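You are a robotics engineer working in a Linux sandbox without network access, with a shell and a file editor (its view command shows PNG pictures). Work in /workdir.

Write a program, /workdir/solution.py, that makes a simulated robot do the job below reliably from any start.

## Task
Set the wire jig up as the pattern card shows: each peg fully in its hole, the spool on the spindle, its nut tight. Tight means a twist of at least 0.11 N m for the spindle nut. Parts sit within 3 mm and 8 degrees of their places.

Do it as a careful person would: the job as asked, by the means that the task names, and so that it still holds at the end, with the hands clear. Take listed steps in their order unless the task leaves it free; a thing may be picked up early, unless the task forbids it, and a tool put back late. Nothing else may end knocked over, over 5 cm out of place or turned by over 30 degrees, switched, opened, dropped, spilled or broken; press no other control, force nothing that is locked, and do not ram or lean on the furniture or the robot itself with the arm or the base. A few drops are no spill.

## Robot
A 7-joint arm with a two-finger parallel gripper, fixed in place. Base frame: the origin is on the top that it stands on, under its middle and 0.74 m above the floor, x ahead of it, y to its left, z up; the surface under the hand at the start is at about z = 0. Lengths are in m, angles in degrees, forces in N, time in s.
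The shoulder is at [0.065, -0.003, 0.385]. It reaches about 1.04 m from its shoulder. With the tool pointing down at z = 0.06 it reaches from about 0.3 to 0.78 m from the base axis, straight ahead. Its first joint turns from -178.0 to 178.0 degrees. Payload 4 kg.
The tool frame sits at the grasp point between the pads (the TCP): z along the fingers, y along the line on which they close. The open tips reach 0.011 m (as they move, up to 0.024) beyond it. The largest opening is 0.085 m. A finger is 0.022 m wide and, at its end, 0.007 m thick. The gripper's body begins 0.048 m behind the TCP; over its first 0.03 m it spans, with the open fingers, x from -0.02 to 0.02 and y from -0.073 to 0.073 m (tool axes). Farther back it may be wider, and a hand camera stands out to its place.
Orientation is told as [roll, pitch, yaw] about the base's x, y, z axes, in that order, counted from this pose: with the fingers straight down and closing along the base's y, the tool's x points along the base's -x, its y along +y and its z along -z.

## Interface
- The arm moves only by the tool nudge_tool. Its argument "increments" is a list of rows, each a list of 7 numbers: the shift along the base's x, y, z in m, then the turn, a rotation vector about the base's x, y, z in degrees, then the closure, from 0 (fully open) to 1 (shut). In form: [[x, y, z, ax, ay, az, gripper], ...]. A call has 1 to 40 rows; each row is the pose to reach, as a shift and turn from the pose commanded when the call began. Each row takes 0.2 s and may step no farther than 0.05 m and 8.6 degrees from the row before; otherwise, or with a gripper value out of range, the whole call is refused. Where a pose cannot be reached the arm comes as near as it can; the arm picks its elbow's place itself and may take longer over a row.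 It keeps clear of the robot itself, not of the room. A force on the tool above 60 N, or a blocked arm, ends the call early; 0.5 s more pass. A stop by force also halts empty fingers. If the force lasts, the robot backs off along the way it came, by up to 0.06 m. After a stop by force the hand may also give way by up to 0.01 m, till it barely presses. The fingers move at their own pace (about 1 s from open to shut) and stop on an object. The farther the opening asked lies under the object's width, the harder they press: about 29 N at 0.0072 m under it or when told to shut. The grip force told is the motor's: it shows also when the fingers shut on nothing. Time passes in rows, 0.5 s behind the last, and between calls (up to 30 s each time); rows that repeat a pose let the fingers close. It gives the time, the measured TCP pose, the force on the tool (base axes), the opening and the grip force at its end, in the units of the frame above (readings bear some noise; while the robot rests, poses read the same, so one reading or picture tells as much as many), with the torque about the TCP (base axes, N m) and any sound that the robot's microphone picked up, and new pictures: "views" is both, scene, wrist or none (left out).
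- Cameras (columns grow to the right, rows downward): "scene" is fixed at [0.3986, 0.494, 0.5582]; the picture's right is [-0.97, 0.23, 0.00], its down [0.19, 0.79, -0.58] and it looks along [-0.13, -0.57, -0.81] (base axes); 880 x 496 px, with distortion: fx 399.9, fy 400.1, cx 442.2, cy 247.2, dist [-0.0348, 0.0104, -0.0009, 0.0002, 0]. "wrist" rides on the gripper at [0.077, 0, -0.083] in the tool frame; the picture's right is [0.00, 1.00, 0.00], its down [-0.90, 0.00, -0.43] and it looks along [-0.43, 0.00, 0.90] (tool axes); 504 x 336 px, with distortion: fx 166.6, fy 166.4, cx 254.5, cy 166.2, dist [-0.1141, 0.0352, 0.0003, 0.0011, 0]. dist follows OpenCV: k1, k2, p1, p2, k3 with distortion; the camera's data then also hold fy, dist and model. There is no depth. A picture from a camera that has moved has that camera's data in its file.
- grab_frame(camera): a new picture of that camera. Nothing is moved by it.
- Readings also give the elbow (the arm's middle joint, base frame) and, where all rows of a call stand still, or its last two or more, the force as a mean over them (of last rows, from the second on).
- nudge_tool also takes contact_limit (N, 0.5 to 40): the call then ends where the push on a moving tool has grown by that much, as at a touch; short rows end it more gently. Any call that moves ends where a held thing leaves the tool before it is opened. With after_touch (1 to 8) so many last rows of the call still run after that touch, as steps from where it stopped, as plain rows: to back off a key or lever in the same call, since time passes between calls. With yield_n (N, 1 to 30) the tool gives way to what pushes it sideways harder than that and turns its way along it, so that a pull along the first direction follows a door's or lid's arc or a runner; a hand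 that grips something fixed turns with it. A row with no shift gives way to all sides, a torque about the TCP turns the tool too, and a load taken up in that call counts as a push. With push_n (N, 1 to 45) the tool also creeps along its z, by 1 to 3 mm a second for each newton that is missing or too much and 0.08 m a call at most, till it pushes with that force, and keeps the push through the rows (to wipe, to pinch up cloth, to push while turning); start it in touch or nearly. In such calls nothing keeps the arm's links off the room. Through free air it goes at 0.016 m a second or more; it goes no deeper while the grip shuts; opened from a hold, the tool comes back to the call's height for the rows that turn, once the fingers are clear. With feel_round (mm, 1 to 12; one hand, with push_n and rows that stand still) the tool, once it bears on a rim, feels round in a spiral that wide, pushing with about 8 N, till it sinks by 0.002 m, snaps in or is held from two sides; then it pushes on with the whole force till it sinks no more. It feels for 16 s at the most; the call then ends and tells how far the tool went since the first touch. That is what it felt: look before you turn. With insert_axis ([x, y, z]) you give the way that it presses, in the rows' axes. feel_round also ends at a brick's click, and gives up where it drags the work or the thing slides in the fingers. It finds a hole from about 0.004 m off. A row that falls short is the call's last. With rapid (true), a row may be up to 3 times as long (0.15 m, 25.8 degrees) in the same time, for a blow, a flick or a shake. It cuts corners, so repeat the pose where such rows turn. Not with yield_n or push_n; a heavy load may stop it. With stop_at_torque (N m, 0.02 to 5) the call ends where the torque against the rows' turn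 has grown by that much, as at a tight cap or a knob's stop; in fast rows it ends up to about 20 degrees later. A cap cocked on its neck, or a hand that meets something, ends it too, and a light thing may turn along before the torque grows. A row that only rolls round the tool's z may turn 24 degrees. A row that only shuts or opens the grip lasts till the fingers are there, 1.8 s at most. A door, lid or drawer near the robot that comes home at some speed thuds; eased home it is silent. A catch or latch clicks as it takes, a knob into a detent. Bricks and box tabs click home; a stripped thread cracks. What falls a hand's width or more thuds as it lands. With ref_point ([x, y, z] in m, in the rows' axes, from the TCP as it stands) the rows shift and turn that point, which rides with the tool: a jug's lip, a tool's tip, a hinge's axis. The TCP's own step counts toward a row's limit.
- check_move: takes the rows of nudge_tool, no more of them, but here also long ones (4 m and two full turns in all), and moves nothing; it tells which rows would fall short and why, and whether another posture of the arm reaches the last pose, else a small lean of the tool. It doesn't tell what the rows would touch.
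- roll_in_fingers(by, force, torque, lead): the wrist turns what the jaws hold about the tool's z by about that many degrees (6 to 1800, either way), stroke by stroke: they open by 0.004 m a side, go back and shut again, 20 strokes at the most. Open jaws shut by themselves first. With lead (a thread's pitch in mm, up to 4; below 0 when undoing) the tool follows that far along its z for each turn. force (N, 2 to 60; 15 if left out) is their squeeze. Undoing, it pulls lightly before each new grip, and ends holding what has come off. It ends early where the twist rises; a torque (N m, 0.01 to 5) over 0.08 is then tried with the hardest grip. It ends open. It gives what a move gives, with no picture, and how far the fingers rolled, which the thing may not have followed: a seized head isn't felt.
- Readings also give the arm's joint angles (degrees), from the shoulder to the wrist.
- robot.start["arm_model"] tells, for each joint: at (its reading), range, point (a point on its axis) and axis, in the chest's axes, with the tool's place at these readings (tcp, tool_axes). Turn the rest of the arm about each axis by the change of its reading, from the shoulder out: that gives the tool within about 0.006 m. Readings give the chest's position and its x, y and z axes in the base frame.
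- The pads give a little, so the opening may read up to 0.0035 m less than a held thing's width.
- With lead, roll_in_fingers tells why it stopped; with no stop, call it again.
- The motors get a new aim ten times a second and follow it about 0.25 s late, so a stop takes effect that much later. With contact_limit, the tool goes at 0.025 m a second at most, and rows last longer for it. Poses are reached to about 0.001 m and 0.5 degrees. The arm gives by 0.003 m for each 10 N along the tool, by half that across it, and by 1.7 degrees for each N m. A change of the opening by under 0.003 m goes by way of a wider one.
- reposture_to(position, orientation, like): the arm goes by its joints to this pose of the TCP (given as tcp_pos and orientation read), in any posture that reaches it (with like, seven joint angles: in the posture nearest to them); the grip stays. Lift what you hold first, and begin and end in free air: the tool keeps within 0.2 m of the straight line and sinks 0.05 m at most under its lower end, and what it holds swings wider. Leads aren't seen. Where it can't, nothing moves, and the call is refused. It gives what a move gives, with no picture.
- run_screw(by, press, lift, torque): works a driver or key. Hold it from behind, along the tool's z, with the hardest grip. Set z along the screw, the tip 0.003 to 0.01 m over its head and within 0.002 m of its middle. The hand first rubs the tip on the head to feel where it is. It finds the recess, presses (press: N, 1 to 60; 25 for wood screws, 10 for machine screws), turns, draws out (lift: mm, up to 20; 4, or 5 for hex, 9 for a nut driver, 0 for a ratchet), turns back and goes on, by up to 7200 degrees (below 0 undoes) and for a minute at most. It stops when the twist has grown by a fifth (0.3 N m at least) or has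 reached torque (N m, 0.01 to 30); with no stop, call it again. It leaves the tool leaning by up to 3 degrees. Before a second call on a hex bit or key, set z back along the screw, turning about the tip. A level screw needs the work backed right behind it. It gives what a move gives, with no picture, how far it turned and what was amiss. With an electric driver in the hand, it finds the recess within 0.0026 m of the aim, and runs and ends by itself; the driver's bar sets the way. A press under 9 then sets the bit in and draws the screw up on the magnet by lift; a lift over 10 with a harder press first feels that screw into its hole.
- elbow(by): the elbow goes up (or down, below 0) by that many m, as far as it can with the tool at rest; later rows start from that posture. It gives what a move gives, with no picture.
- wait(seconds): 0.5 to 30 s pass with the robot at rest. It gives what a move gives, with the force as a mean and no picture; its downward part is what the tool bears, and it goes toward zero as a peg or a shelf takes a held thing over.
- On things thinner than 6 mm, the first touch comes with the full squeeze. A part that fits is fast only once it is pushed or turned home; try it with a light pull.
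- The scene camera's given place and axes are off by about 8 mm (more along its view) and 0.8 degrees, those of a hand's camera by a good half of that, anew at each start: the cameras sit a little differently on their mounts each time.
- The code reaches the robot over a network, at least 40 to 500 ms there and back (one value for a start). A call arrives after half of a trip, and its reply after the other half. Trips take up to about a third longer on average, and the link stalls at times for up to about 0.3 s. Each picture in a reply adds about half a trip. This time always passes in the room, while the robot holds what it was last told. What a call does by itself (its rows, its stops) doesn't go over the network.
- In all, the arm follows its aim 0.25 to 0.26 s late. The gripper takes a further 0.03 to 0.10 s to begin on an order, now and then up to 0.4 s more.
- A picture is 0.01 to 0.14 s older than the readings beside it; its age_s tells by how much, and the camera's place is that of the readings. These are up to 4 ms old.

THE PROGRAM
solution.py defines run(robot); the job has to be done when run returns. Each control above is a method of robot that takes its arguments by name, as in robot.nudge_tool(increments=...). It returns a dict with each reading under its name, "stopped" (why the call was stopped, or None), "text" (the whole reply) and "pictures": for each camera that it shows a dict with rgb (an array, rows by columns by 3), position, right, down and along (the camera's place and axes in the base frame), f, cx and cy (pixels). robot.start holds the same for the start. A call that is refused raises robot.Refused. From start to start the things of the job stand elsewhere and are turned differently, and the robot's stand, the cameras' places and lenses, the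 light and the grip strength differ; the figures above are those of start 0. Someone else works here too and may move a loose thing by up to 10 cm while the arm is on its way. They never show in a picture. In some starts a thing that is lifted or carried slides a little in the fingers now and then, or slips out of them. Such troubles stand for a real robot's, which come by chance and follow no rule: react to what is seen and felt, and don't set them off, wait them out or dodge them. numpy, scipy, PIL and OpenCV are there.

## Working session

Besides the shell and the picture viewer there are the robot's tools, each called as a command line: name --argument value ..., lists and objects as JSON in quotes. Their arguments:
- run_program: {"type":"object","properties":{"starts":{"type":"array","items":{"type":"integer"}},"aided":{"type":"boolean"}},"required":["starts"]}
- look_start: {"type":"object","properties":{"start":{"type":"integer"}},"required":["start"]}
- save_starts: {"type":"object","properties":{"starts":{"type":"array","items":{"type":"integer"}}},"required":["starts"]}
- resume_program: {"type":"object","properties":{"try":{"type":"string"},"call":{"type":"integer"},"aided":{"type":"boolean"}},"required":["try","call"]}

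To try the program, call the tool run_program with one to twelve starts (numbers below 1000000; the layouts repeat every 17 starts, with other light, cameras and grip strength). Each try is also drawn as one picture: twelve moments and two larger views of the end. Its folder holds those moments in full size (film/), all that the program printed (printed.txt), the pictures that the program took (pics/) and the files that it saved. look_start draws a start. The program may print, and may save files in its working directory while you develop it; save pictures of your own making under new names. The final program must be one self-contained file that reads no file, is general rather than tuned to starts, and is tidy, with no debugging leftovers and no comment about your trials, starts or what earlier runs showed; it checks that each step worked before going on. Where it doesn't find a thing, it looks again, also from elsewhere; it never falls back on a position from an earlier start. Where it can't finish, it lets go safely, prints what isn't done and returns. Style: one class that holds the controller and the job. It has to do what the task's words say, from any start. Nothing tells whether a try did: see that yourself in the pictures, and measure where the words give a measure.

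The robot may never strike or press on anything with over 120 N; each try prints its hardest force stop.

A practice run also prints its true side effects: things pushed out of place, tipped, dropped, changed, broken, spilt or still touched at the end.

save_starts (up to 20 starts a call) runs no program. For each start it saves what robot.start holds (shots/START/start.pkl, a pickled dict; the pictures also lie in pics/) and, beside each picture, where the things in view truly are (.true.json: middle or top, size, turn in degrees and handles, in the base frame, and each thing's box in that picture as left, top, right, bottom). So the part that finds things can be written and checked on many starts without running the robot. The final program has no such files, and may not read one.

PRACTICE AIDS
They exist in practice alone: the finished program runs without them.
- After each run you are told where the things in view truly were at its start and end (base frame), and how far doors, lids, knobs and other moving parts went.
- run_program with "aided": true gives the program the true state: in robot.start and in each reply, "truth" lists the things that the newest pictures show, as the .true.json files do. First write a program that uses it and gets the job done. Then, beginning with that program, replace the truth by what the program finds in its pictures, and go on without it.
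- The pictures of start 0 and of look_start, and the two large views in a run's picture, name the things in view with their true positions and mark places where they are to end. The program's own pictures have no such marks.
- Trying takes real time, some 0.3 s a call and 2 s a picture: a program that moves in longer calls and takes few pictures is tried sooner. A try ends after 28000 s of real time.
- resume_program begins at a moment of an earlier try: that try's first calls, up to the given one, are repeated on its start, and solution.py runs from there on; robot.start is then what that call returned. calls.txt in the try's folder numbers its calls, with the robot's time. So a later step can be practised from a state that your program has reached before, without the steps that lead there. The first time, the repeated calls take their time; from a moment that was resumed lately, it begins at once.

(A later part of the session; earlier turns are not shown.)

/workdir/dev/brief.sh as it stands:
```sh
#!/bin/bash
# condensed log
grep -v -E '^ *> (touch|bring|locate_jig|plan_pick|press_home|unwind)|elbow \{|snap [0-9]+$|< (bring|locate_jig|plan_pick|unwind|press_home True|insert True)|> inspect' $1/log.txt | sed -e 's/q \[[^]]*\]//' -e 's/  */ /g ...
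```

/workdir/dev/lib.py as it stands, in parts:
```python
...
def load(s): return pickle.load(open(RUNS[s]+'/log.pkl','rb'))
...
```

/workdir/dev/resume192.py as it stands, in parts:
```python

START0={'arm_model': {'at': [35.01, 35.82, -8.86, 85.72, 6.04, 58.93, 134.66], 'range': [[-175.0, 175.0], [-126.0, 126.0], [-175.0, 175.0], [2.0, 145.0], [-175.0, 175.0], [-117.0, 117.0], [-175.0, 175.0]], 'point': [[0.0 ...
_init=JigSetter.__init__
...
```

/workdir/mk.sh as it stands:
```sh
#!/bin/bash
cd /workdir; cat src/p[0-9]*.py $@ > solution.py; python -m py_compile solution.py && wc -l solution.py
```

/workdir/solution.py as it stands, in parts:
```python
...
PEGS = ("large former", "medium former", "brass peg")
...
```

run_program --starts '[340016,340001]' --aided true

```text
start 340016: the program ran to its end; ended at 1027 s after 538 calls; force stops 0; side effects: none; picture: runs/042_start340016/film.png
truly, at the start (base frame, m): wire jig middle [0.643, 0.236, 0.035], turned 0.0 degrees; large former middle [0.438, 0.101, 0.014], turned -180.0 degrees; large former middle [0.338, 0.324, 0.028], turned 0.0 degrees; medium former middle [0.5, 0.086, 0.016], turned 154.0 degrees; medium former middle [0.294, 0.166, 0.016], turned -150.0 degrees; brass peg middle [0.295, 0.239, 0.006], turned -88.0 degrees; brass peg middle [0.303, 0.352, 0.016], turned -27.0 degrees; brass peg middle [0.404, 0.259, 0.028], turned -71.0 degrees; brass peg middle [0.256, 0.241, 0.016], turned 153.0 degrees; brass peg middle [0.586, 0.099, 0.016], turned -99.0 degrees; copper spool middle [0.874, 0.343, 0.02], turned 97.0 degrees; spindle nut middle [0.77, 0.086, 0.007], turned 42.0 degrees; jig pattern card middle [0.578, 0.483, 0.133], turned 8.0 degrees;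 jig parts board middle [0.61, 0.236, 0.013], turned 0.0 degrees
truly, at the end (base frame, m): wire jig middle [0.644, 0.236, 0.035], turned 0.0 degrees; large former middle [0.57, 0.256, 0.039], turned -176.0 degrees; large former middle [0.65, 0.255, 0.039], turned -1.0 degrees; medium former middle [0.65, 0.195, 0.039], turned 169.0 degrees; medium former middle [0.57, 0.196, 0.039], turned -166.0 degrees; brass peg middle [0.59, 0.296, 0.039], turned -60.0 degrees; brass peg middle [0.61, 0.175, 0.039], turned -60.0 degrees; brass peg middle [0.631, 0.296, 0.039], turned -87.0 degrees; brass peg middle [0.61, 0.216, 0.039], turned 114.0 degrees; brass peg middle [0.611, 0.256, 0.039], turned -85.0 degrees; copper spool middle [0.725, 0.255, 0.033], turned 21.0 degrees; spindle nut middle [0.725, 0.255, 0.053], turned 62.0 degrees; jig parts board middle [0.61, 0.236, 0.013], turned 0.0 degrees; jig pattern card middle [0.578, 0.483, 0.133], turned 8.0 degrees
The jig is set up as the card shows.

start 340001: the program ran to its end; ended at 968 s after 502 calls; force stops 0; side effects: none; picture: runs/042_start340001/film.png
truly, at the start (base frame, m): wire jig middle [0.482, 0.113, 0.035], turned 49.0 degrees; large former middle [0.557, 0.355, 0.028], turned 68.0 degrees; large former middle [0.547, 0.426, 0.016], turned -170.0 degrees; medium former middle [0.709, 0.407, 0.016], turned -135.0 degrees; medium former middle [0.412, 0.257, 0.016], turned 18.0 degrees; brass peg middle [0.619, 0.423, 0.016], turned 120.0 degrees; brass peg middle [0.484, 0.339, 0.016], turned -124.0 degrees; brass peg middle [0.413, 0.199, 0.028], turned -137.0 degrees; brass peg middle [0.523, 0.291, 0.028], turned -127.0 degrees; brass peg middle [0.66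, 0.358, 0.028], turned -138.0 degrees; copper spool middle [0.334, -0.09, 0.023], turned 48.0 degrees; spindle nut middle [0.344, 0.189, 0.007], turned 136.0 degrees
truly, at the end (base frame, m): wire jig middle [0.482, 0.113, 0.035], turned 49.0 degrees; large former middle [0.471, 0.131, 0.039], turned -17.0 degrees; large former middle [0.418, 0.071, 0.039], turned 161.0 degrees; medium former middle [0.516, 0.091, 0.039], turned -161.0 degrees; medium former middle [0.463, 0.031, 0.039], turned -9.0 degrees; brass peg middle [0.474, 0.074, 0.039], turned 94.0 degrees; brass peg middle [0.504, 0.048, 0.039], turned -150.0 degrees; brass peg middle [0.444, 0.101, 0.039], turned 141.0 degrees; brass peg middle [0.427, 0.142, 0.039], turned -135.0 degrees; brass peg middle [0.401, 0.112, 0.039], turned -149.0 degrees; copper spool middle [0.52, 0.187, 0.033], turned 37.0 degrees; spindle nut middle [0.521, 0.187, 0.053], turned 147.0 degrees; jig parts board middle [0.478, 0.144, 0.013], turned -135.0 degrees; jig pattern card middle [0.66, -0.041, 0.133], turned -130.0 degrees
Setback: the large former left the fingers.
The jig is set up as the card shows.
```

```bash
cd /workdir; grep -n "inspect spool" runs/042_start340016/log.txt | cut -c1-150; cat > dev/mkresume.py <<'EOF'
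import pickle,sys,numpy as np
s=pickle.load(open('/workdir/shots/%s/start.pkl'%sys.argv[1],'rb'))
def plain(x): return {k:plain(v) for k,v in x.items()} if isinstance(x,dict) else np.asarray(x).tolist()
S={k:plain(s[k]) for k in('arm_model','chest position','chest axes','tcp_pos','orientation')}
src=open('/workdir/dev/resume192.py').read().split('\n'); src[2]='START0='+repr(S)
open('/workdir/dev/resume.py','w').write('\n'.join(src))
EOF
python dev/mkresume.py 340016; ./mk.sh dev/trace.py dev/resume.py; awk '$2>700 && $2<760 && /grab/' runs/040_start340001/calls.txt | tr '\n' ';'
```

```text
303: > inspect spool[876.7 350.5  26. ] 0.59 @558/384
305: < inspect spool[873.6 342.2  20. ] 1.00 err [-0.4 -0.8  0. ] tilt 18/20 7s
2039 solution.py
423 701.3 s grab_frame;425 703.4 s grab_frame;427 705.3 s grab_frame;430 708.8 s grab_frame;432 710.8 s grab_frame;434 716.7 s grab_frame;436 719.7 s grab_frame;438 722.8 s grab_frame;440 724.7 s grab_frame;442 727.9 s grab_frame;446 735.8 s grab_frame;448 737.8 s grab_frame;450 740.4 s grab_frame;453 747.7 s grab_frame;457 755.9 s grab_frame;
```

resume_program --try "040_start340016" --call 380 --aided true

```text
start 340016: the program ran to its end; ended at 1254 s after 252 calls; force stops 0; side effects: none; picture: runs/043_start340016/film.png
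truly, at the start (base frame, m): wire jig middle [0.643, 0.236, 0.035], turned 0.0 degrees; large former middle [0.438, 0.101, 0.014], turned -180.0 degrees; large former middle [0.338, 0.324, 0.028], turned 0.0 degrees; medium former middle [0.5, 0.086, 0.016], turned 154.0 degrees; medium former middle [0.294, 0.166, 0.016], turned -150.0 degrees; brass peg middle [0.295, 0.239, 0.006], turned -88.0 degrees; brass peg middle [0.303, 0.352, 0.016], turned -27.0 degrees; brass peg middle [0.404, 0.259, 0.028], turned -71.0 degrees; brass peg middle [0.256, 0.241, 0.016], turned 153.0 degrees; brass peg middle [0.586, 0.099, 0.016], turned -99.0 degrees; copper spool middle [0.874, 0.343, 0.02], turned 97.0 degrees; spindle nut middle [0.77, 0.086, 0.007], turned 42.0 degrees; jig pattern card middle [0.578, 0.483, 0.133], turned 8.0 degrees; jig parts board middle [0.61, 0.236, 0.013], turned 0.0 degrees
truly, at the end (base frame, m): wire jig middle [0.643, 0.236, 0.035], turned 0.0 degrees; large former middle [0.569, 0.256, 0.039], turned -175.0 degrees; large former middle [0.65, 0.256, 0.039], turned 14.0 degrees; medium former middle [0.65, 0.196, 0.039], turned 154.0 degrees; medium former middle [0.57, 0.197, 0.039], turned -165.0 degrees; brass peg middle [0.59, 0.296, 0.039], turned -61.0 degrees; brass peg middle [0.61, 0.216, 0.039], turned -57.0 degrees; brass peg middle [0.63, 0.297, 0.039], turned -87.0 degrees; brass peg middle [0.609, 0.176, 0.039], turned 123.0 degrees; brass peg middle [0.61, 0.257, 0.039], turned -84.0 degrees; copper spool middle [0.724, 0.256, 0.033], turned 58.0 degrees; spindle nut middle [0.725, 0.256, 0.053], turned 61.0 degrees; jig parts board middle [0.61, 0.237, 0.013], turned 0.0 degrees; jig pattern card middle [0.578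, 0.483, 0.133], turned 8.0 degrees
The jig is set up as the card shows.
```

save_starts --starts '[340001]'

```text
shots/340001: start.pkl, pics/000_scene.true.json, pics/000_wrist.true.json
```

```bash
cd /workdir; bash dev/brief.sh $(ls -d runs/*340016* | tail -1) | head -90
```

```text
 > find_fixtures @712/0
 * reposture_to {} [591.4 142.7 379.8] F [0.2, -0.8, -0.8] None
 > search_jig . @722/8
 < search_jig None [605.2 235.9 40.4] [-5.3 -0.3 5.7] 1s
 > read_pattern @722/8
 < read_pattern . 9s
 > calibrate @733/17
 < calibrate None [610.2 235.5 33.7] [-0.3 -0.9 -1.2][ 5.5 -0.8 7.4 0.4 -0.7 0.2 -0.1 -0.8 -0.9] 16s
 < find_fixtures None ['bD3', 'bD5', 'lB3', 'lF3', 'mB6', 'mF6', 'bD7', 'bC1', 'bE1', 'sle', 'nle'] 33s
FILLED [True, True, True, True, True, True, True, True, True, False, False]
 > survey @751/35
 < survey None s0.59 n0.78 24s
 label 0.52
 < inspect spool[951.1 401.3 14.1] 0.84 err [-0.9 -1.7 3.1] tilt 5/0 14s
 > pick spool[951.1 401.3 14.1] 0.36 spool[-2. 0. 15.8] 0.00 @799/74
 seen_at 1.04 spool
 < touch 0.0009 F [-0.3, -1.0, 0.9] 2s
 < pick None held [-3.1 0. 15.5] pitch -55 w 0.0539 9s
 > set_down @812/83
 < touch 0.0109 F [-0.1, -0.5, -0.1] 4s
 label 0.42
 < inspect spool[552.9 57.2 11. ] 1.04 err [-0.1 -0.8 0. ] tilt 0/0 10s
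 > pick spool[552.9 57.2 11. ] 0.36 spool[ 0. 0. 12.8] 0.00 @838/105
 seen_at 0.98 spool
 < touch 0.0000 F [0.3, -0.1, -0.2] 3s
 < pick None held [-1. 0. 13.] pitch 0 w 0.0537 9s
 > insert spool on the spindle @851/115
 > line_up spool on the spindle @851/115
 snap 29 in hand err [-0.1 -0.4 -1. ] tilt 0/0
 snap 30 in hand err [ 0.1 0. -0. ] tilt 0/0
 < line_up True 9s
 < touch 0.0178 F [0.3, 3.2, -1.0] 6s
 * nudge_tool {'feel_round': 3} [726.3 254.8 45.7] F [2.1, -1.0, 7.1] None  ('went', [-0.0001, 0.0001, -0.0003])
 > is_seated spool on the spindle @888/166
 < touch 0.0107 F [-0.4, -0.6, 0.4] 3s
 < press_home 0.0007 6s
 < is_seated True 6s
 < inspect nut[769.3 85.1 9. ] 0.95 err [-0.7 -0.9 -0. ] tilt 0/0 9s
 > pick nut[769.3 85.1 9. ] 0.36 nut[ 0. 0. 19.7] 0.00 @906/181
 seen_at 0.91 nut
 < touch -0.0006 F [-0.4, -0.1, 0.3] 2s
 < pick None held [ 0.6 0. 18.9] pitch 0 w 0.0248 8s
 > insert nut tight on the spindle @920/189
 > line_up nut tight on the spindle @920/189
 snap 35 in hand err [-0.1 -1. -0.6] tilt 0/0
 snap 36 in hand err [ 0.1 -0.9 -0.2] tilt 0/0
 < line_up True 8s
 < touch 0.0136 F [3.0, 1.8, -1.9] 3s
 * nudge_tool {'feel_round': 3} [723.9 254.2 77.6] F [-4.3, -3.4, 8.1] None  ('went', [-0.001, -0.0003, -0.0018])
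 > screw_down nut tight on the spindle 0.0065 @951/233
 * nudge_tool {} [725.1 257.1 68.9] F [0.5, -0.3, 0.9] stopped in row 18: the torque grew by the amount asked ('stopped in row 18', 'the torque grew b
 * nudge_tool {} [724.3 256.3 72.2] F [-1.4, 0.2, 1.5] stopped in row 2: the torque grew by the amount asked ('stopped in row 2', 'the torque grew by 
 < screw_down True 349s
 > is_tight nut tight on the spindle @1207/582
 < touch 0.0099 F [-0.4, -0.5, 0.5] 2s
 < press_home -0.0001 4s
 < is_tight True 4s
 > review @1215/587
 seen_at 0.42 brass peg
 seen_at 0.39 brass peg
 seen_at 0.10 large former
 > is_seated large former in B3 @1230/596
 < touch 0.0102 F [-0.8, 0.9, 0.3] 2s
 < press_home 0.0002 5s
 < is_seated True 5s
 seen_at 0.13 large former
 > is_seated large former in F3 @1240/602
 < touch 0.0101 F [0.3, 0.2, 1.0] 3s
 < press_home 0.0001 6s
 < is_seated True 6s
 seen_at 0.63 medium former
 seen_at 0.68 medium former
 seen_at 0.40 brass peg
 seen_at 0.41 brass peg
 seen_at 0.40 brass peg
 seen_at 0.83 spool
 seen_at 0.88 nut
 > recover @1249/607
END 1253.7 610
```

```bash
cd /workdir; python dev/mkresume.py 340001; cat >> dev/resume.py <<'EOF'
    nk=J.next_kinds
    J.next_kinds=lambda: nk()&set(PEGS)
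EOF
./mk.sh dev/trace.py dev/resume.py; tail -12 solution.py | cut -c1-120; awk '$2>480 && $2<640 && /grab/' runs/040_start340001/calls.txt | cut -d' ' -f1,2 | tr '\n' ';'
```

```text
2041 solution.py
    self.opening=robot.start['gripper_width']; self.line(self.aim.p+UP*.1); self.set_fingers(WIDE)
    robot.start['pictures']=robot.grab_frame(camera='scene')['pictures']
JigSetter.__init__=init
def inject(J,robot,P):
    f=J.find_fixtures
    def g():
        f(); T=robot.grab_frame(camera='scene')['truth']+robot.grab_frame(camera='wrist')['truth']
        for s in J.slots: s.filled=any(t['name']==s.kind and np.linalg.norm(to_world(J.jig,s.place)-t['centre'])<.009 fo
        P('FILLED',[s.filled for s in J.slots])
    J.find_fixtures=g
    nk=J.next_kinds
    J.next_kinds=lambda: nk()&set(PEGS)
278 480.6;280 483.0;292 507.7;294 510.1;296 512.6;298 515.6;301 519.3;303 521.4;305 523.2;307 525.1;309 527.6;311 530.6;313 533.4;315 535.3;317 537.3;319 539.2;322 545.7;324 548.6;326 552.0;328 554.0;330 557.5;333 565.2;336 569.5;339 576.0;341 582.4;346 594.4;349 598.0;352 601.6;354 603.4;356 605.5;358 607.6;360 609.6;362 611.8;364 614.0;366 616.1;368 618.0;371 622.2;374 626.4;377 629.9;379 632.2;381 635.1;383 637.8;
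```

resume_program --try "040_start340001" --call 298 --aided true

```text
start 340001: the program ran to its end; ended at 899 s after 233 calls; force stops 0; side effects: none; picture: runs/045_start340001/film.png
truly, at the start (base frame, m): wire jig middle [0.482, 0.113, 0.035], turned 49.0 degrees; large former middle [0.557, 0.355, 0.028], turned 68.0 degrees; large former middle [0.547, 0.426, 0.016], turned -170.0 degrees; medium former middle [0.709, 0.407, 0.016], turned -135.0 degrees; medium former middle [0.412, 0.257, 0.016], turned 18.0 degrees; brass peg middle [0.619, 0.423, 0.016], turned 120.0 degrees; brass peg middle [0.484, 0.339, 0.016], turned -124.0 degrees; brass peg middle [0.413, 0.199, 0.028], turned -137.0 degrees; brass peg middle [0.523, 0.291, 0.028], turned -127.0 degrees; brass peg middle [0.66, 0.358, 0.028], turned -138.0 degrees; copper spool middle [0.334, -0.09, 0.023], turned 48.0 degrees; spindle nut middle [0.344, 0.189, 0.007], turned 136.0 degrees
truly, at the end (base frame, m): wire jig middle [0.482, 0.113, 0.035], turned 49.0 degrees; large former middle [0.471, 0.131, 0.039], turned 12.0 degrees; large former middle [0.418, 0.071, 0.039], turned 164.0 degrees; medium former middle [0.516, 0.091, 0.039], turned -162.0 degrees; medium former middle [0.463, 0.031, 0.039], turned -7.0 degrees; brass peg middle [0.475, 0.074, 0.039], turned 94.0 degrees; brass peg middle [0.428, 0.142, 0.039], turned -20.0 degrees; brass peg middle [0.504, 0.048, 0.039], turned -162.0 degrees; brass peg middle [0.445, 0.1, 0.039], turned -167.0 degrees; brass peg middle [0.402, 0.112, 0.039], turned -161.0 degrees; copper spool middle [0.334, -0.09, 0.023], turned 48.0 degrees; spindle nut middle [0.344, 0.189, 0.007], turned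 136.0 degrees; jig parts board middle [0.478, 0.144, 0.013], turned -135.0 degrees; jig pattern card middle [0.66, -0.041, 0.133], turned -130.0 degrees
Not done: spool on the spindle; nut tight on the spindle
```

```bash
cd /workdir; bash dev/brief.sh $(ls -d runs/*340001* | tail -1) | grep -v seen_at | head -50
```

```text
 > find_fixtures @519/0
 * reposture_to {} [420.2 192.5 380.5] F [-0.3, 0.5, -0.2] None
 > search_jig . @530/6
 < search_jig None [455.5 92.1 29.1] [-4.4 4.3 -6.3] 1s
 > read_pattern @530/7
 < read_pattern . 6s
 > calibrate @540/13
 < calibrate None [459.1 87. 34.2] [-0.7 -0.8 -0.8][-0.6 3. -1. -0.3 -0. 0.4 -0.5 -1. -1.2] 15s
 < find_fixtures None ['bD3', 'bD5', 'lB3', 'lF3', 'mB6', 'mF6', 'bD7', 'bC1', 'bE1', 'sle', 'nle'] 29s
FILLED [True, True, True, True, True, True, True, True, False, False, False]
 > survey @564/31
 < survey None s0.71 n0.54 20s
 < inspect nut[343.5 188.2 9. ] 1.09 err [-0.5 -0.8 -0. ] tilt 0/0 11s
 > survey @604/65
 < survey None s0.71 n0.63 21s
 > survey_jig @628/86
 label -0.70
 < survey_jig None TRUE 16s
 < inspect nut[343.5 188.6 9. ] 1.02 err [-0.5 -0.4 -0. ] tilt 0/0 11s
 > survey @664/116
 < survey None l0.30 l0.24 b0.62 b0.23 s0.62 s0.42 s0.32 n0.70 53s
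 > survey_jig @726/169
 < survey_jig None TRUE 21s
 < inspect brass peg[183.1 350.9 6. ] 1.13 err [-0.8 0.2 0. ] tilt 90/90 12s
 > pick brass peg[183.1 350.9 6. ] 0.36 brass peg[ 0. 0. 20.2] 0.00 @764/203
 > swing_to pose[183.1 350.9 95.2][-0. -0. 8.] @770/206
 < swing_to False 0s
 * reposture_to {} [423.1 201.4 379.8] F [-0.6, 0.4, -0.1] None
 < touch -0.0003 F [0.3, 0.2, -0.1] 2s
 < pick None held [ 0.3 0. 20.2] pitch 90 w 0.0116 16s
 > set_down @794/219
 < touch 0.0057 F [-1.3, -0.1, 1.2] 3s
 < inspect brass peg[402.1 363.5 6. ] 1.20 err [ 0.2 -0.7 0. ] tilt 90/90 8s
 > pick brass peg[402.1 363.5 6. ] 0.36 brass peg[-4. 0. 26.2] 0.00 @813/234
 < touch -0.0006 F [-0.2, 0.1, 0.3] 3s
 < pick None held [-4.2 0. 25.2] pitch 40 w 0.0119 10s
 > insert brass peg in E1 @828/244
 > line_up brass peg in E1 @828/244
 snap 75 in hand err [ 0.1 -0.1 1.2] tilt 0/1
 snap 76 in hand err [ 0.1 -0. 0.7] tilt 26/26
 < line_up True 17s
 < touch 0.0053 F [0.2, -0.2, -0.2] 4s
 > is_seated brass peg in E1 @852/268
 < touch 0.0096 F [-0.1, 0.3, 1.0] 3s
 < press_home -0.0004 7s
 < is_seated True 7s
 > review @861/275
 > is_seated large former in B3 @874/284
 < touch 0.0097 F [0.4, 0.0, 0.6] 3s
 < press_home -0.0003 8s
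```

```bash
cd /workdir; ./mk.sh; grep -c -i -E "truth|pickle|open\(|inject" solution.py; awk 'length>120' solution.py | wc -l; cp solution.py /tmp/final_v7.py; cp -r src /tmp/src_v9
```

```text
1945 solution.py
0
0
```

run_program --starts '[510000,510001,510002,510004,510005,510007,510008,510011,510012,510013,510014,510016]'

```text
start 510000: the program ran to its end; ended at 921 s after 480 calls; force stops 0; side effects: none; picture: runs/046_start510000/film.png
truly, at the start (base frame, m): wire jig middle [0.454, 0.12, 0.035], turned -135.0 degrees; large former middle [0.351, 0.217, 0.016], turned -10.0 degrees; large former middle [0.691, 0.192, 0.016], turned -115.0 degrees; medium former middle [0.465, 0.322, 0.016], turned 102.0 degrees; medium former middle [0.723, 0.33, 0.016], turned -92.0 degrees; brass peg middle [0.493, 0.343, 0.016], turned 151.0 degrees; brass peg middle [0.675, 0.319, 0.03], turned -6.0 degrees; brass peg middle [0.419, 0.252, 0.016], turned -59.0 degrees; brass peg middle [0.742, 0.224, 0.016], turned 157.0 degrees; brass peg middle [0.555, 0.374, 0.016], turned 168.0 degrees; copper spool middle [0.23, 0.098, 0.011], turned -115.0 degrees; spindle nut middle [0.323, 0.152, 0.007], turned -47.0 degrees; jig parts board middle [0.478, 0.144, 0.013], turned -135.0 degrees
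truly, at the end (base frame, m): wire jig middle [0.456, 0.12, 0.035], turned -135.0 degrees; large former middle [0.465, 0.101, 0.039], turned -25.0 degrees; large former middle [0.522, 0.158, 0.039], turned 168.0 degrees; medium former middle [0.479, 0.201, 0.039], turned 87.0 degrees; medium former middle [0.423, 0.144, 0.039], turned -93.0 degrees; brass peg middle [0.494, 0.13, 0.039], turned 136.0 degrees; brass peg middle [0.465, 0.159, 0.039], turned -40.0 degrees; brass peg middle [0.508, 0.088, 0.039], turned -76.0 degrees; brass peg middle [0.436, 0.187, 0.039], turned 172.0 degrees; brass peg middle [0.536, 0.116, 0.039], turned 138.0 degrees; copper spool middle [0.412, 0.048, 0.033], turned -86.0 degrees; spindle nut middle [0.412, 0.049, 0.053], turned -62.0 degrees; jig pattern card middle [0.635, -0.016, 0.133], turned -137.0 degrees; jig parts board middle [0.479, 0.144, 0.013], turned -135.0 degrees
The jig is set up as the card shows.

start 510001: the program ran to its end; ended at 1075 s after 457 calls; force stops 0; side effects: none; picture: runs/046_start510001/film.png
truly, at the start (base frame, m): wire jig middle [0.482, 0.113, 0.035], turned 49.0 degrees; large former middle [0.557, 0.355, 0.028], turned 68.0 degrees; large former middle [0.547, 0.426, 0.016], turned -170.0 degrees; medium former middle [0.709, 0.407, 0.016], turned -135.0 degrees; medium former middle [0.412, 0.257, 0.016], turned 18.0 degrees; brass peg middle [0.619, 0.423, 0.016], turned 120.0 degrees; brass peg middle [0.484, 0.339, 0.016], turned -124.0 degrees; brass peg middle [0.413, 0.199, 0.028], turned -137.0 degrees; brass peg middle [0.523, 0.291, 0.028], turned -127.0 degrees; brass peg middle [0.66, 0.358, 0.028], turned -138.0 degrees; copper spool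 middle [0.334, -0.09, 0.023], turned 48.0 degrees; spindle nut middle [0.344, 0.189, 0.007], turned 136.0 degrees; jig parts board middle [0.478, 0.144, 0.013], turned -135.0 degrees
truly, at the end (base frame, m): wire jig middle [0.482, 0.116, 0.035], turned 49.0 degrees; large former middle [0.471, 0.134, 0.039], turned 40.0 degrees; large former middle [0.418, 0.074, 0.039], turned 163.0 degrees; medium former middle [0.516, 0.094, 0.039], turned -164.0 degrees; medium former middle [0.464, 0.034, 0.039], turned -9.0 degrees; brass peg middle [0.445, 0.104, 0.039], turned 19.0 degrees; brass peg middle [0.401, 0.115, 0.039], turned -150.0 degrees; brass peg middle [0.475, 0.078, 0.039], turned -156.0 degrees; brass peg middle [0.505, 0.052, 0.039], turned -154.0 degrees; brass peg middle [0.428, 0.145, 0.039], turned -149.0 degrees; copper spool middle [0.521, 0.19, 0.033], turned 37.0 degrees; spindle nut middle [0.52, 0.191, 0.053], turned 146.0 degrees; jig parts board middle [0.478, 0.145, 0.013], turned -135.0 degrees; jig pattern card middle [0.66, -0.041, 0.133], turned -130.0 degrees
The jig is set up as the card shows.

start 510002: the program ran to its end; ended at 1106 s after 583 calls; force stops 0; side effects: none; picture: runs/046_start510002/film.png
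truly, at the start (base frame, m): wire jig middle [0.402, 0.102, 0.035], turned 53.0 degrees; large former middle [0.597, 0.303, 0.026], turned 93.0 degrees; large former middle [0.621, 0.4, 0.016], turned 38.0 degrees; medium former middle [0.484, 0.351, 0.016], turned 44.0 degrees; medium former middle [0.697, 0.274, 0.013], turned 75.0 degrees; brass peg middle [0.663, 0.298, 0.028], turned 135.0 degrees; brass peg middle [0.55, 0.041, 0.006], turned 54.0 degrees; brass peg middle [0.433, -0.057, 0.016], turned 166.0 degrees; brass peg middle [0.723, 0.219, 0.016], turned 30.0 degrees; brass peg middle [0.569, 0.406, 0.016], turned -154.0 degrees; copper spool middle [0.333, -0.09, 0.023], turned -162.0 degrees; spindle nut middle [0.225, -0.021, 0.019], turned -150.0 degrees; jig parts board middle [0.443, 0.109, 0.013], turned -135.0 degrees
truly, at the end (base frame, m): wire jig middle [0.401, 0.102, 0.035], turned 54.0 degrees; large former middle [0.388, 0.119, 0.039], turned 85.0 degrees; large former middle [0.341, 0.055, 0.039], turned -27.0 degrees; medium former middle [0.389, 0.02, 0.039], turned 6.0 degrees; medium former middle [0.437, 0.084, 0.039], turned -63.0 degrees; brass peg middle [0.344, 0.127, 0.039], turned 128.0 degrees; brass peg middle [0.364, 0.087, 0.039], turned 80.0 degrees; brass peg middle [0.321, 0.095, 0.039], turned -169.0 degrees; brass peg middle [0.397, 0.063, 0.039], turned 23.0 degrees; brass peg middle [0.429, 0.04, 0.039], turned 170.0 degrees; copper spool middle [0.433, 0.18, 0.033], turned 162.0 degrees; spindle nut middle [0.433, 0.18, 0.053], turned -104.0 degrees; jig parts board middle [0.442, 0.109, 0.013], turned -135.0 degrees; jig pattern card middle [0.667, -0.046, 0.133], turned -135.0 degrees
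Setback: no grip was found on the medium former.
Setback: the fingers missed the nut.
The jig is set up as the card shows.

start 510004: the program ran to its end; ended at 870 s after 487 calls; force stops 0; side effects: none; picture: runs/046_start510004/film.png
truly, at the start (base frame, m): wire jig middle [0.49, 0.156, 0.035], turned -135.0 degrees; large former middle [0.698, 0.248, 0.028], turned -150.0 degrees; large former middle [0.745, 0.409, 0.016], turned 59.0 degrees; medium former middle [0.648, 0.271, 0.028], turned -92.0 degrees; medium former middle [0.678, 0.471, 0.016], turned -128.0 degrees; brass peg middle [0.611, 0.39, 0.028], turned -64.0 degrees; brass peg middle [0.371, 0.213, 0.016], turned 139.0 degrees; brass peg middle [0.662, 0.437, 0.028], turned -80.0 degrees; brass peg middle [0.523, 0.314, 0.028], turned 144.0 degrees; brass peg middle [0.51, 0.346, 0.016], turned -3.0 degrees; copper spool middle [0.368, -0.072, 0.023], turned 168.0 degrees; spindle nut middle [0.356, 0.063, 0.019], turned 28.0 degrees; jig pattern card middle [0.675, -0.035, 0.133], turned -125.0 degrees; jig parts board middle [0.513, 0.179, 0.013], turned -135.0 degrees
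truly, at the end (base frame, m): wire jig middle [0.489, 0.156, 0.035], turned -135.0 degrees; large former middle [0.499, 0.137, 0.039], turned -122.0 degrees; large former middle [0.556, 0.193, 0.039], turned 76.0 degrees; medium former middle [0.457, 0.179, 0.039], turned -92.0 degrees; medium former middle [0.513, 0.236, 0.039], turned -145.0 degrees; brass peg middle [0.541, 0.123, 0.039], turned -79.0 degrees; brass peg middle [0.57, 0.151, 0.039], turned 123.0 degrees; brass peg middle [0.527, 0.165, 0.039], turned -96.0 degrees; brass peg middle [0.471, 0.222, 0.039], turned 143.0 degrees; brass peg middle [0.499, 0.193, 0.039], turned -19.0 degrees; copper spool middle [0.445, 0.084, 0.033], turned 137.0 degrees; spindle nut middle [0.446, 0.084, 0.053], turned 34.0 degrees; jig parts board middle [0.513, 0.179, 0.013], turned -135.0 degrees; jig pattern card middle [0.675, -0.035, 0.133], turned -125.0 degrees
The jig is set up as the card shows.

start 510005: the program ran to its end; ended at 1083 s after 521 calls; force stops 0; side effects: none; picture: runs/046_start510005/film.png
truly, at the start (base frame, m): wire jig middle [0.49, 0.156, 0.035], turned -135.0 degrees; large former middle [0.73, 0.428, 0.016], turned -54.0 degrees; large former middle [0.706, 0.341, 0.025], turned 72.0 degrees; medium former middle [0.57, 0.45, 0.016], turned 76.0 degrees; medium former middle [0.414, 0.276, 0.016], turned -40.0 degrees; brass peg middle [0.664, 0.474, 0.016], turned 118.0 degrees; brass peg middle [0.628, 0.212, 0.03], turned -179.0 degrees; brass peg middle [0.788, 0.293, 0.006], turned 45.0 degrees; brass peg middle [0.675, 0.182, 0.016], turned 175.0 degrees; brass peg middle [0.61, 0.432, 0.016], turned 109.0 degrees; copper spool middle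 [0.349, -0.014, 0.023], turned 178.0 degrees; spindle nut middle [0.33, 0.197, 0.007], turned 146.0 degrees; jig parts board middle [0.513, 0.18, 0.013], turned -135.0 degrees; jig pattern card middle [0.684, -0.036, 0.133], turned -127.0 degrees
truly, at the end (base frame, m): wire jig middle [0.491, 0.157, 0.035], turned -135.0 degrees; large former middle [0.557, 0.195, 0.039], turned -69.0 degrees; large former middle [0.501, 0.138, 0.039], turned 30.0 degrees; medium former middle [0.515, 0.237, 0.039], turned 63.0 degrees; medium former middle [0.458, 0.18, 0.039], turned -54.0 degrees; brass peg middle [0.571, 0.153, 0.039], turned 117.0 degrees; brass peg middle [0.543, 0.124, 0.039], turned 174.0 degrees; brass peg middle [0.501, 0.194, 0.039], turned -4.0 degrees; brass peg middle [0.473, 0.223, 0.039], turned -171.0 degrees; brass peg middle [0.529, 0.166, 0.039], turned 88.0 degrees; copper spool middle [0.447, 0.085, 0.033], turned -153.0 degrees; spindle nut middle [0.448, 0.085, 0.053], turned 123.0 degrees; jig parts board middle [0.514, 0.18, 0.013], turned -135.0 degrees; jig pattern card middle [0.684, -0.036, 0.133], turned -127.0 degrees
The jig is set up as the card shows.

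start 510007: the program ran to its end; ended at 1224 s after 583 calls; force stops 0; side effects: none; picture: runs/046_start510007/film.png
truly, at the start (base frame, m): wire jig middle [0.644, 0.236, 0.035], turned 0.0 degrees; large former middle [0.508, 0.1, 0.016], turned -31.0 degrees; large former middle [0.415, 0.118, 0.016], turned 126.0 degrees; medium former middle [0.354, 0.325, 0.028], turned 0.0 degrees; medium former middle [0.488, 0.198, 0.03], turned 65.0 degrees; brass peg middle [0.335, 0.371, 0.016], turned 156.0 degrees; brass peg middle [0.368, 0.096, 0.016], turned 121.0 degrees; brass peg middle [0.328, 0.107, 0.016], turned 4.0 degrees; brass peg middle [0.721, 0.105, 0.016], turned -111.0 degrees; copper spool middle [0.868, 0.202, 0.023], turned -56.0 degrees; spindle nut middle [0.569, 0.109, 0.007], turned 171.0 degrees; jig pattern card middle [0.609, 0.478, 0.133], turned -9.0 degrees
truly, at the end (base frame, m): wire jig middle [0.645, 0.236, 0.035], turned 0.0 degrees; large former middle [0.571, 0.256, 0.039], turned -15.0 degrees; large former middle [0.652, 0.256, 0.039], turned 111.0 degrees; medium former middle [0.651, 0.196, 0.039], turned -29.0 degrees; medium former middle [0.571, 0.196, 0.039], turned 66.0 degrees; brass peg middle [0.632, 0.296, 0.039], turned 165.0 degrees; brass peg middle [0.611, 0.256, 0.039], turned 156.0 degrees; brass peg middle [0.592, 0.296, 0.039], turned 136.0 degrees; brass peg middle [0.611, 0.216, 0.039], turned 3.0 degrees; brass peg middle [0.611, 0.176, 0.039], turned -96.0 degrees; copper spool middle [0.726, 0.256, 0.033], turned -57.0 degrees; spindle nut middle [0.726, 0.256, 0.053], turned -169.0 degrees; jig parts board middle [0.61, 0.236, 0.013], turned 0.0 degrees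; jig pattern card middle [0.609, 0.478, 0.133], turned -9.0 degrees
The jig is set up as the card shows.

start 510008: the program ran to its end; ended at 1280 s after 609 calls; force stops 0; side effects: none; picture: runs/046_start510008/film.png
truly, at the start (base frame, m): wire jig middle [0.347, -0.017, 0.033], turned -163.0 degrees; large former middle [0.514, 0.014, 0.016], turned -75.0 degrees; large former middle [0.783, -0.206, 0.016], turned -58.0 degrees; medium former middle [0.42, -0.188, 0.028], turned -138.0 degrees; medium former middle [0.689, -0.229, 0.028], turned 109.0 degrees; brass peg middle [0.749, -0.255, 0.016], turned 89.0 degrees; brass peg middle [0.618, -0.25, 0.006], turned 63.0 degrees; brass peg middle [0.69, -0.161, 0.021], turned 148.0 degrees; brass peg middle [0.57, -0.15, 0.03], turned -52.0 degrees; brass peg middle [0.511, -0.246, 0.016], turned -64.0 degrees; copper spool middle [0.314, -0.2, 0.023], turned 75.0 degrees; spindle nut middle [0.195, -0.253, 0.012], turned -4.0 degrees; jig pattern card middle [0.417, -0.373, 0.133], turned -178.0 degrees; jig parts board middle [0.44, -0.136, 0.013], turned -180.0 degrees
truly, at the end (base frame, m): wire jig middle [0.348, -0.018, 0.033], turned -162.0 degrees; large former middle [0.424, -0.014, 0.036], turned -58.0 degrees; large former middle [0.348, -0.038, 0.038], turned -68.0 degrees; medium former middle [0.405, 0.043, 0.031], turned -105.0 degrees; medium former middle [0.329, 0.019, 0.033], turned 97.0 degrees; brass peg middle [0.361, 0.05, 0.031], turned 92.0 degrees; brass peg middle [0.417, -0.058, 0.04], turned -85.0 degrees; brass peg middle [0.379, -0.07, 0.041], turned -38.0 degrees; brass peg middle [0.373, 0.012, 0.034], turned -34.0 degrees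; brass peg middle [0.386, -0.026, 0.037], turned 14.0 degrees; copper spool middle [0.276, -0.062, 0.035], turned 93.0 degrees; spindle nut middle [0.276, -0.06, 0.054], turned -132.0 degrees; jig parts board middle [0.44, -0.137, 0.013], turned -180.0 degrees; jig pattern card middle [0.417, -0.373, 0.133], turned -178.0 degrees
The jig is set up as the card shows.

start 510011: the program ran to its end; ended at 1093 s after 584 calls; force stops 0; side effects: none; picture: runs/046_start510011/film.png
truly, at the start (base frame, m): wire jig middle [0.469, 0.206, 0.035], turned -111.0 degrees; large former middle [0.752, 0.316, 0.016], turned 38.0 degrees; large former middle [0.697, 0.253, 0.028], turned 33.0 degrees; medium former middle [0.772, -0.01, 0.01], turned 40.0 degrees; medium former middle [0.839, 0.198, 0.01], turned 89.0 degrees; brass peg middle [0.627, 0.049, 0.016], turned -93.0 degrees; brass peg middle [0.631, 0.139, 0.021], turned -178.0 degrees; brass peg middle [0.635, 0.315, 0.016], turned 35.0 degrees; brass peg middle [0.658, 0.202, 0.03], turned 136.0 degrees; brass peg middle [0.782, 0.044, 0.006], turned 5.0 degrees; copper spool middle [0.267, 0.088, 0.023], turned -97.0 degrees; spindle nut middle [0.238, 0.2, 0.019], turned -59.0 degrees; jig pattern card middle [0.491, -0.075, 0.133], turned -179.0 degrees; jig parts board middle [0.49, 0.164, 0.013], turned -180.0 degrees
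truly, at the end (base frame, m): wire jig middle [0.469, 0.205, 0.035], turned -111.0 degrees; large former middle [0.513, 0.267, 0.039], turned 47.0 degrees; large former middle [0.485, 0.192, 0.039], turned 42.0 degrees; medium former middle [0.457, 0.288, 0.039], turned 43.0 degrees; medium former middle [0.429, 0.213, 0.039], turned -50.0 degrees; brass peg middle [0.53, 0.197, 0.039], turned -68.0 degrees; brass peg middle [0.462, 0.244, 0.039], turned -143.0 degrees; brass peg middle [0.544, 0.234, 0.039], turned 30.0 degrees; brass peg middle [0.425, 0.258, 0.039], turned 167.0 degrees; brass peg middle [0.5, 0.23, 0.039], turned -129.0 degrees; copper spool middle [0.459, 0.122, 0.033], turned -162.0 degrees; spindle nut middle [0.459, 0.122, 0.053], turned -74.0 degrees; jig parts board middle [0.49, 0.164, 0.013], turned 180.0 degrees; jig pattern card middle [0.491, -0.075, 0.133], turned -179.0 degrees
The jig is set up as the card shows.

start 510012: the program ran to its end; ended at 985 s after 507 calls; force stops 0; side effects: none; picture: runs/046_start510012/film.png
truly, at the start (base frame, m): wire jig middle [0.644, 0.236, 0.035], turned 0.0 degrees; large former middle [0.278, 0.249, 0.016], turned 7.0 degrees; large former middle [0.334, 0.142, 0.028], turned 96.0 degrees; medium former middle [0.317, 0.362, 0.016], turned -126.0 degrees; medium former middle [0.544, 0.347, 0.016], turned 90.0 degrees; brass peg middle [0.529, 0.098, 0.016], turned -151.0 degrees; brass peg middle [0.483, 0.117, 0.006], turned -160.0 degrees; brass peg middle [0.395, 0.108, 0.016], turned 151.0 degrees; brass peg middle [0.474, 0.258, 0.028], turned 178.0 degrees; brass peg middle [0.398, 0.321, 0.028], turned 125.0 degrees; copper spool middle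 [0.838, 0.092, 0.011], turned 46.0 degrees; spindle nut middle [0.65, 0.096, 0.007], turned 132.0 degrees; jig pattern card middle [0.59, 0.489, 0.133], turned 0.0 degrees
truly, at the end (base frame, m): wire jig middle [0.643, 0.236, 0.035], turned 0.0 degrees; large former middle [0.57, 0.256, 0.039], turned -9.0 degrees; large former middle [0.65, 0.256, 0.039], turned 97.0 degrees; medium former middle [0.65, 0.196, 0.039], turned -156.0 degrees; medium former middle [0.57, 0.196, 0.039], turned 75.0 degrees; brass peg middle [0.609, 0.176, 0.039], turned -151.0 degrees; brass peg middle [0.59, 0.296, 0.039], turned -132.0 degrees; brass peg middle [0.609, 0.216, 0.039], turned 152.0 degrees; brass peg middle [0.61, 0.256, 0.039], turned 133.0 degrees; brass peg middle [0.629, 0.296, 0.039], turned 140.0 degrees; copper spool middle [0.725, 0.256, 0.033], turned 89.0 degrees; spindle nut middle [0.724, 0.256, 0.053], turned 155.0 degrees; jig parts board middle [0.61, 0.236, 0.013], turned 0.0 degrees; jig pattern card middle [0.59, 0.489, 0.133], turned 0.0 degrees
Setback: the fingers missed the spool.
The jig is set up as the card shows.

start 510013: the program ran to its end; ended at 1014 s after 563 calls; force stops 0; side effects: none; picture: runs/046_start510013/film.png
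truly, at the start (base frame, m): wire jig middle [0.419, 0.227, 0.035], turned -135.0 degrees; large former middle [0.617, 0.329, 0.03], turned -109.0 degrees; large former middle [0.534, 0.436, 0.03], turned 166.0 degrees; medium former middle [0.547, 0.388, 0.023], turned 85.0 degrees; medium former middle [0.729, 0.408, 0.016], turned 95.0 degrees; brass peg middle [0.534, 0.513, 0.006], turned 44.0 degrees; brass peg middle [0.352, 0.32, 0.016], turned -37.0 degrees; brass peg middle [0.587, 0.512, 0.028], turned -45.0 degrees; brass peg middle [0.402, 0.378, 0.016], turned 11.0 degrees; brass peg middle [0.703, 0.461, 0.016], turned 3.0 degrees; copper spool middle [0.301, -0.034, 0.02], turned 140.0 degrees; spindle nut middle [0.266, 0.112, 0.019], turned 55.0 degrees; jig parts board middle [0.443, 0.25, 0.013], turned -135.0 degrees; jig pattern card middle [0.638, 0.05, 0.133], turned -146.0 degrees
truly, at the end (base frame, m): wire jig middle [0.419, 0.226, 0.035], turned -135.0 degrees; large former middle [0.428, 0.208, 0.039], turned 169.0 degrees; large former middle [0.485, 0.264, 0.039], turned 155.0 degrees; medium former middle [0.443, 0.307, 0.039], turned 113.0 degrees; medium former middle [0.386, 0.25, 0.039], turned 95.0 degrees; brass peg middle [0.499, 0.222, 0.039], turned 55.0 degrees; brass peg middle [0.4, 0.292, 0.039], turned -36.0 degrees; brass peg middle [0.456, 0.236, 0.039], turned -90.0 degrees; brass peg middle [0.471, 0.194, 0.039], turned -3.0 degrees; brass peg middle [0.429, 0.265, 0.039], turned 2.0 degrees; copper spool middle [0.375, 0.155, 0.033], turned -167.0 degrees; spindle nut middle [0.375, 0.155, 0.053], turned 60.0 degrees; jig parts board middle [0.443, 0.25, 0.013], turned -135.0 degrees; jig pattern card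 middle [0.638, 0.05, 0.133], turned -146.0 degrees
Setback: the spool is no longer where it was.
The jig is set up as the card shows.

start 510014: the program ran to its end; ended at 1035 s after 565 calls; force stops 0; side effects: none; picture: runs/046_start510014/film.png
truly, at the start (base frame, m): wire jig middle [0.392, 0.313, 0.035], turned 123.0 degrees; large former middle [0.639, 0.393, 0.016], turned -33.0 degrees; large former middle [0.707, 0.095, 0.016], turned 174.0 degrees; medium former middle [0.563, 0.35, 0.016], turned 166.0 degrees; medium former middle [0.731, 0.342, 0.016], turned 83.0 degrees; brass peg middle [0.701, 0.355, 0.016], turned -173.0 degrees; brass peg middle [0.759, 0.198, 0.006], turned 82.0 degrees; brass peg middle [0.52, 0.134, 0.028], turned -178.0 degrees; brass peg middle [0.694, 0.3, 0.028], turned 160.0 degrees; brass peg middle [0.771, 0.249, 0.016], turned -9.0 degrees; copper spool middle [0.176, 0.304, 0.023], turned 102.0 degrees; spindle nut middle [0.171, 0.238, 0.019], turned 133.0 degrees; jig parts board middle [0.44, 0.214, 0.013], turned 180.0 degrees; jig pattern card middle [0.393, -0.051, 0.133], turned 178.0 degrees
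truly, at the end (base frame, m): wire jig middle [0.392, 0.313, 0.035], turned 123.0 degrees; large former middle [0.415, 0.24, 0.039], turned 142.0 degrees; large former middle [0.372, 0.307, 0.039], turned -153.0 degrees; medium former middle [0.465, 0.273, 0.039], turned 170.0 degrees; medium former middle [0.421, 0.34, 0.039], turned 101.0 degrees; brass peg middle [0.393, 0.274, 0.039], turned 176.0 degrees; brass peg middle [0.37, 0.235, 0.039], turned 61.0 degrees; brass peg middle [0.348, 0.268, 0.039], turned -145.0 degrees; brass peg middle [0.427, 0.295, 0.039], turned 178.0 degrees; brass peg middle [0.46, 0.318, 0.039], turned 10.0 degrees; copper spool middle [0.33, 0.37, 0.033], turned 46.0 degrees; spindle nut middle [0.33, 0.37, 0.053], turned 128.0 degrees; jig parts board middle [0.44, 0.214, 0.013], turned -180.0 degrees; jig pattern card middle [0.393, -0.051, 0.133], turned 178.0 degrees
The jig is set up as the card shows.

start 510016: the program ran to its end; ended at 910 s after 489 calls; force stops 0; side effects: none; picture: runs/046_start510016/film.png
truly, at the start (base frame, m): wire jig middle [0.644, 0.236, 0.035], turned 0.0 degrees; large former middle [0.438, 0.101, 0.014], turned -180.0 degrees; large former middle [0.338, 0.324, 0.028], turned 0.0 degrees; medium former middle [0.5, 0.086, 0.016], turned 154.0 degrees; medium former middle [0.294, 0.166, 0.016], turned -150.0 degrees; brass peg middle [0.295, 0.239, 0.006], turned -88.0 degrees; brass peg middle [0.303, 0.352, 0.016], turned -27.0 degrees; brass peg middle [0.404, 0.259, 0.028], turned -71.0 degrees; brass peg middle [0.256, 0.241, 0.016], turned 152.0 degrees; brass peg middle [0.586, 0.099, 0.016], turned -99.0 degrees; copper spool middle [0.874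, 0.342, 0.02], turned 97.0 degrees; spindle nut middle [0.77, 0.086, 0.007], turned 42.0 degrees
truly, at the end (base frame, m): wire jig middle [0.644, 0.236, 0.035], turned 0.0 degrees; large former middle [0.57, 0.256, 0.039], turned -171.0 degrees; large former middle [0.65, 0.256, 0.039], turned 0.0 degrees; medium former middle [0.65, 0.196, 0.039], turned 157.0 degrees; medium former middle [0.57, 0.196, 0.039], turned -165.0 degrees; brass peg middle [0.59, 0.295, 0.039], turned 155.0 degrees; brass peg middle [0.61, 0.176, 0.039], turned -73.0 degrees; brass peg middle [0.63, 0.296, 0.039], turned -87.0 degrees; brass peg middle [0.61, 0.256, 0.039], turned 123.0 degrees; brass peg middle [0.61, 0.215, 0.039], turned -84.0 degrees; copper spool middle [0.725, 0.255, 0.033], turned 85.0 degrees; spindle nut middle [0.725, 0.256, 0.053], turned 65.0 degrees; jig parts board middle [0.61, 0.236, 0.013], turned 0.0 degrees; jig pattern card middle [0.578, 0.483, 0.133], turned 8.0 degrees
The jig is set up as the card shows.
```

```bash
cd /workdir; cmp solution.py /tmp/final_v7.py && echo same
```

```text
same
```

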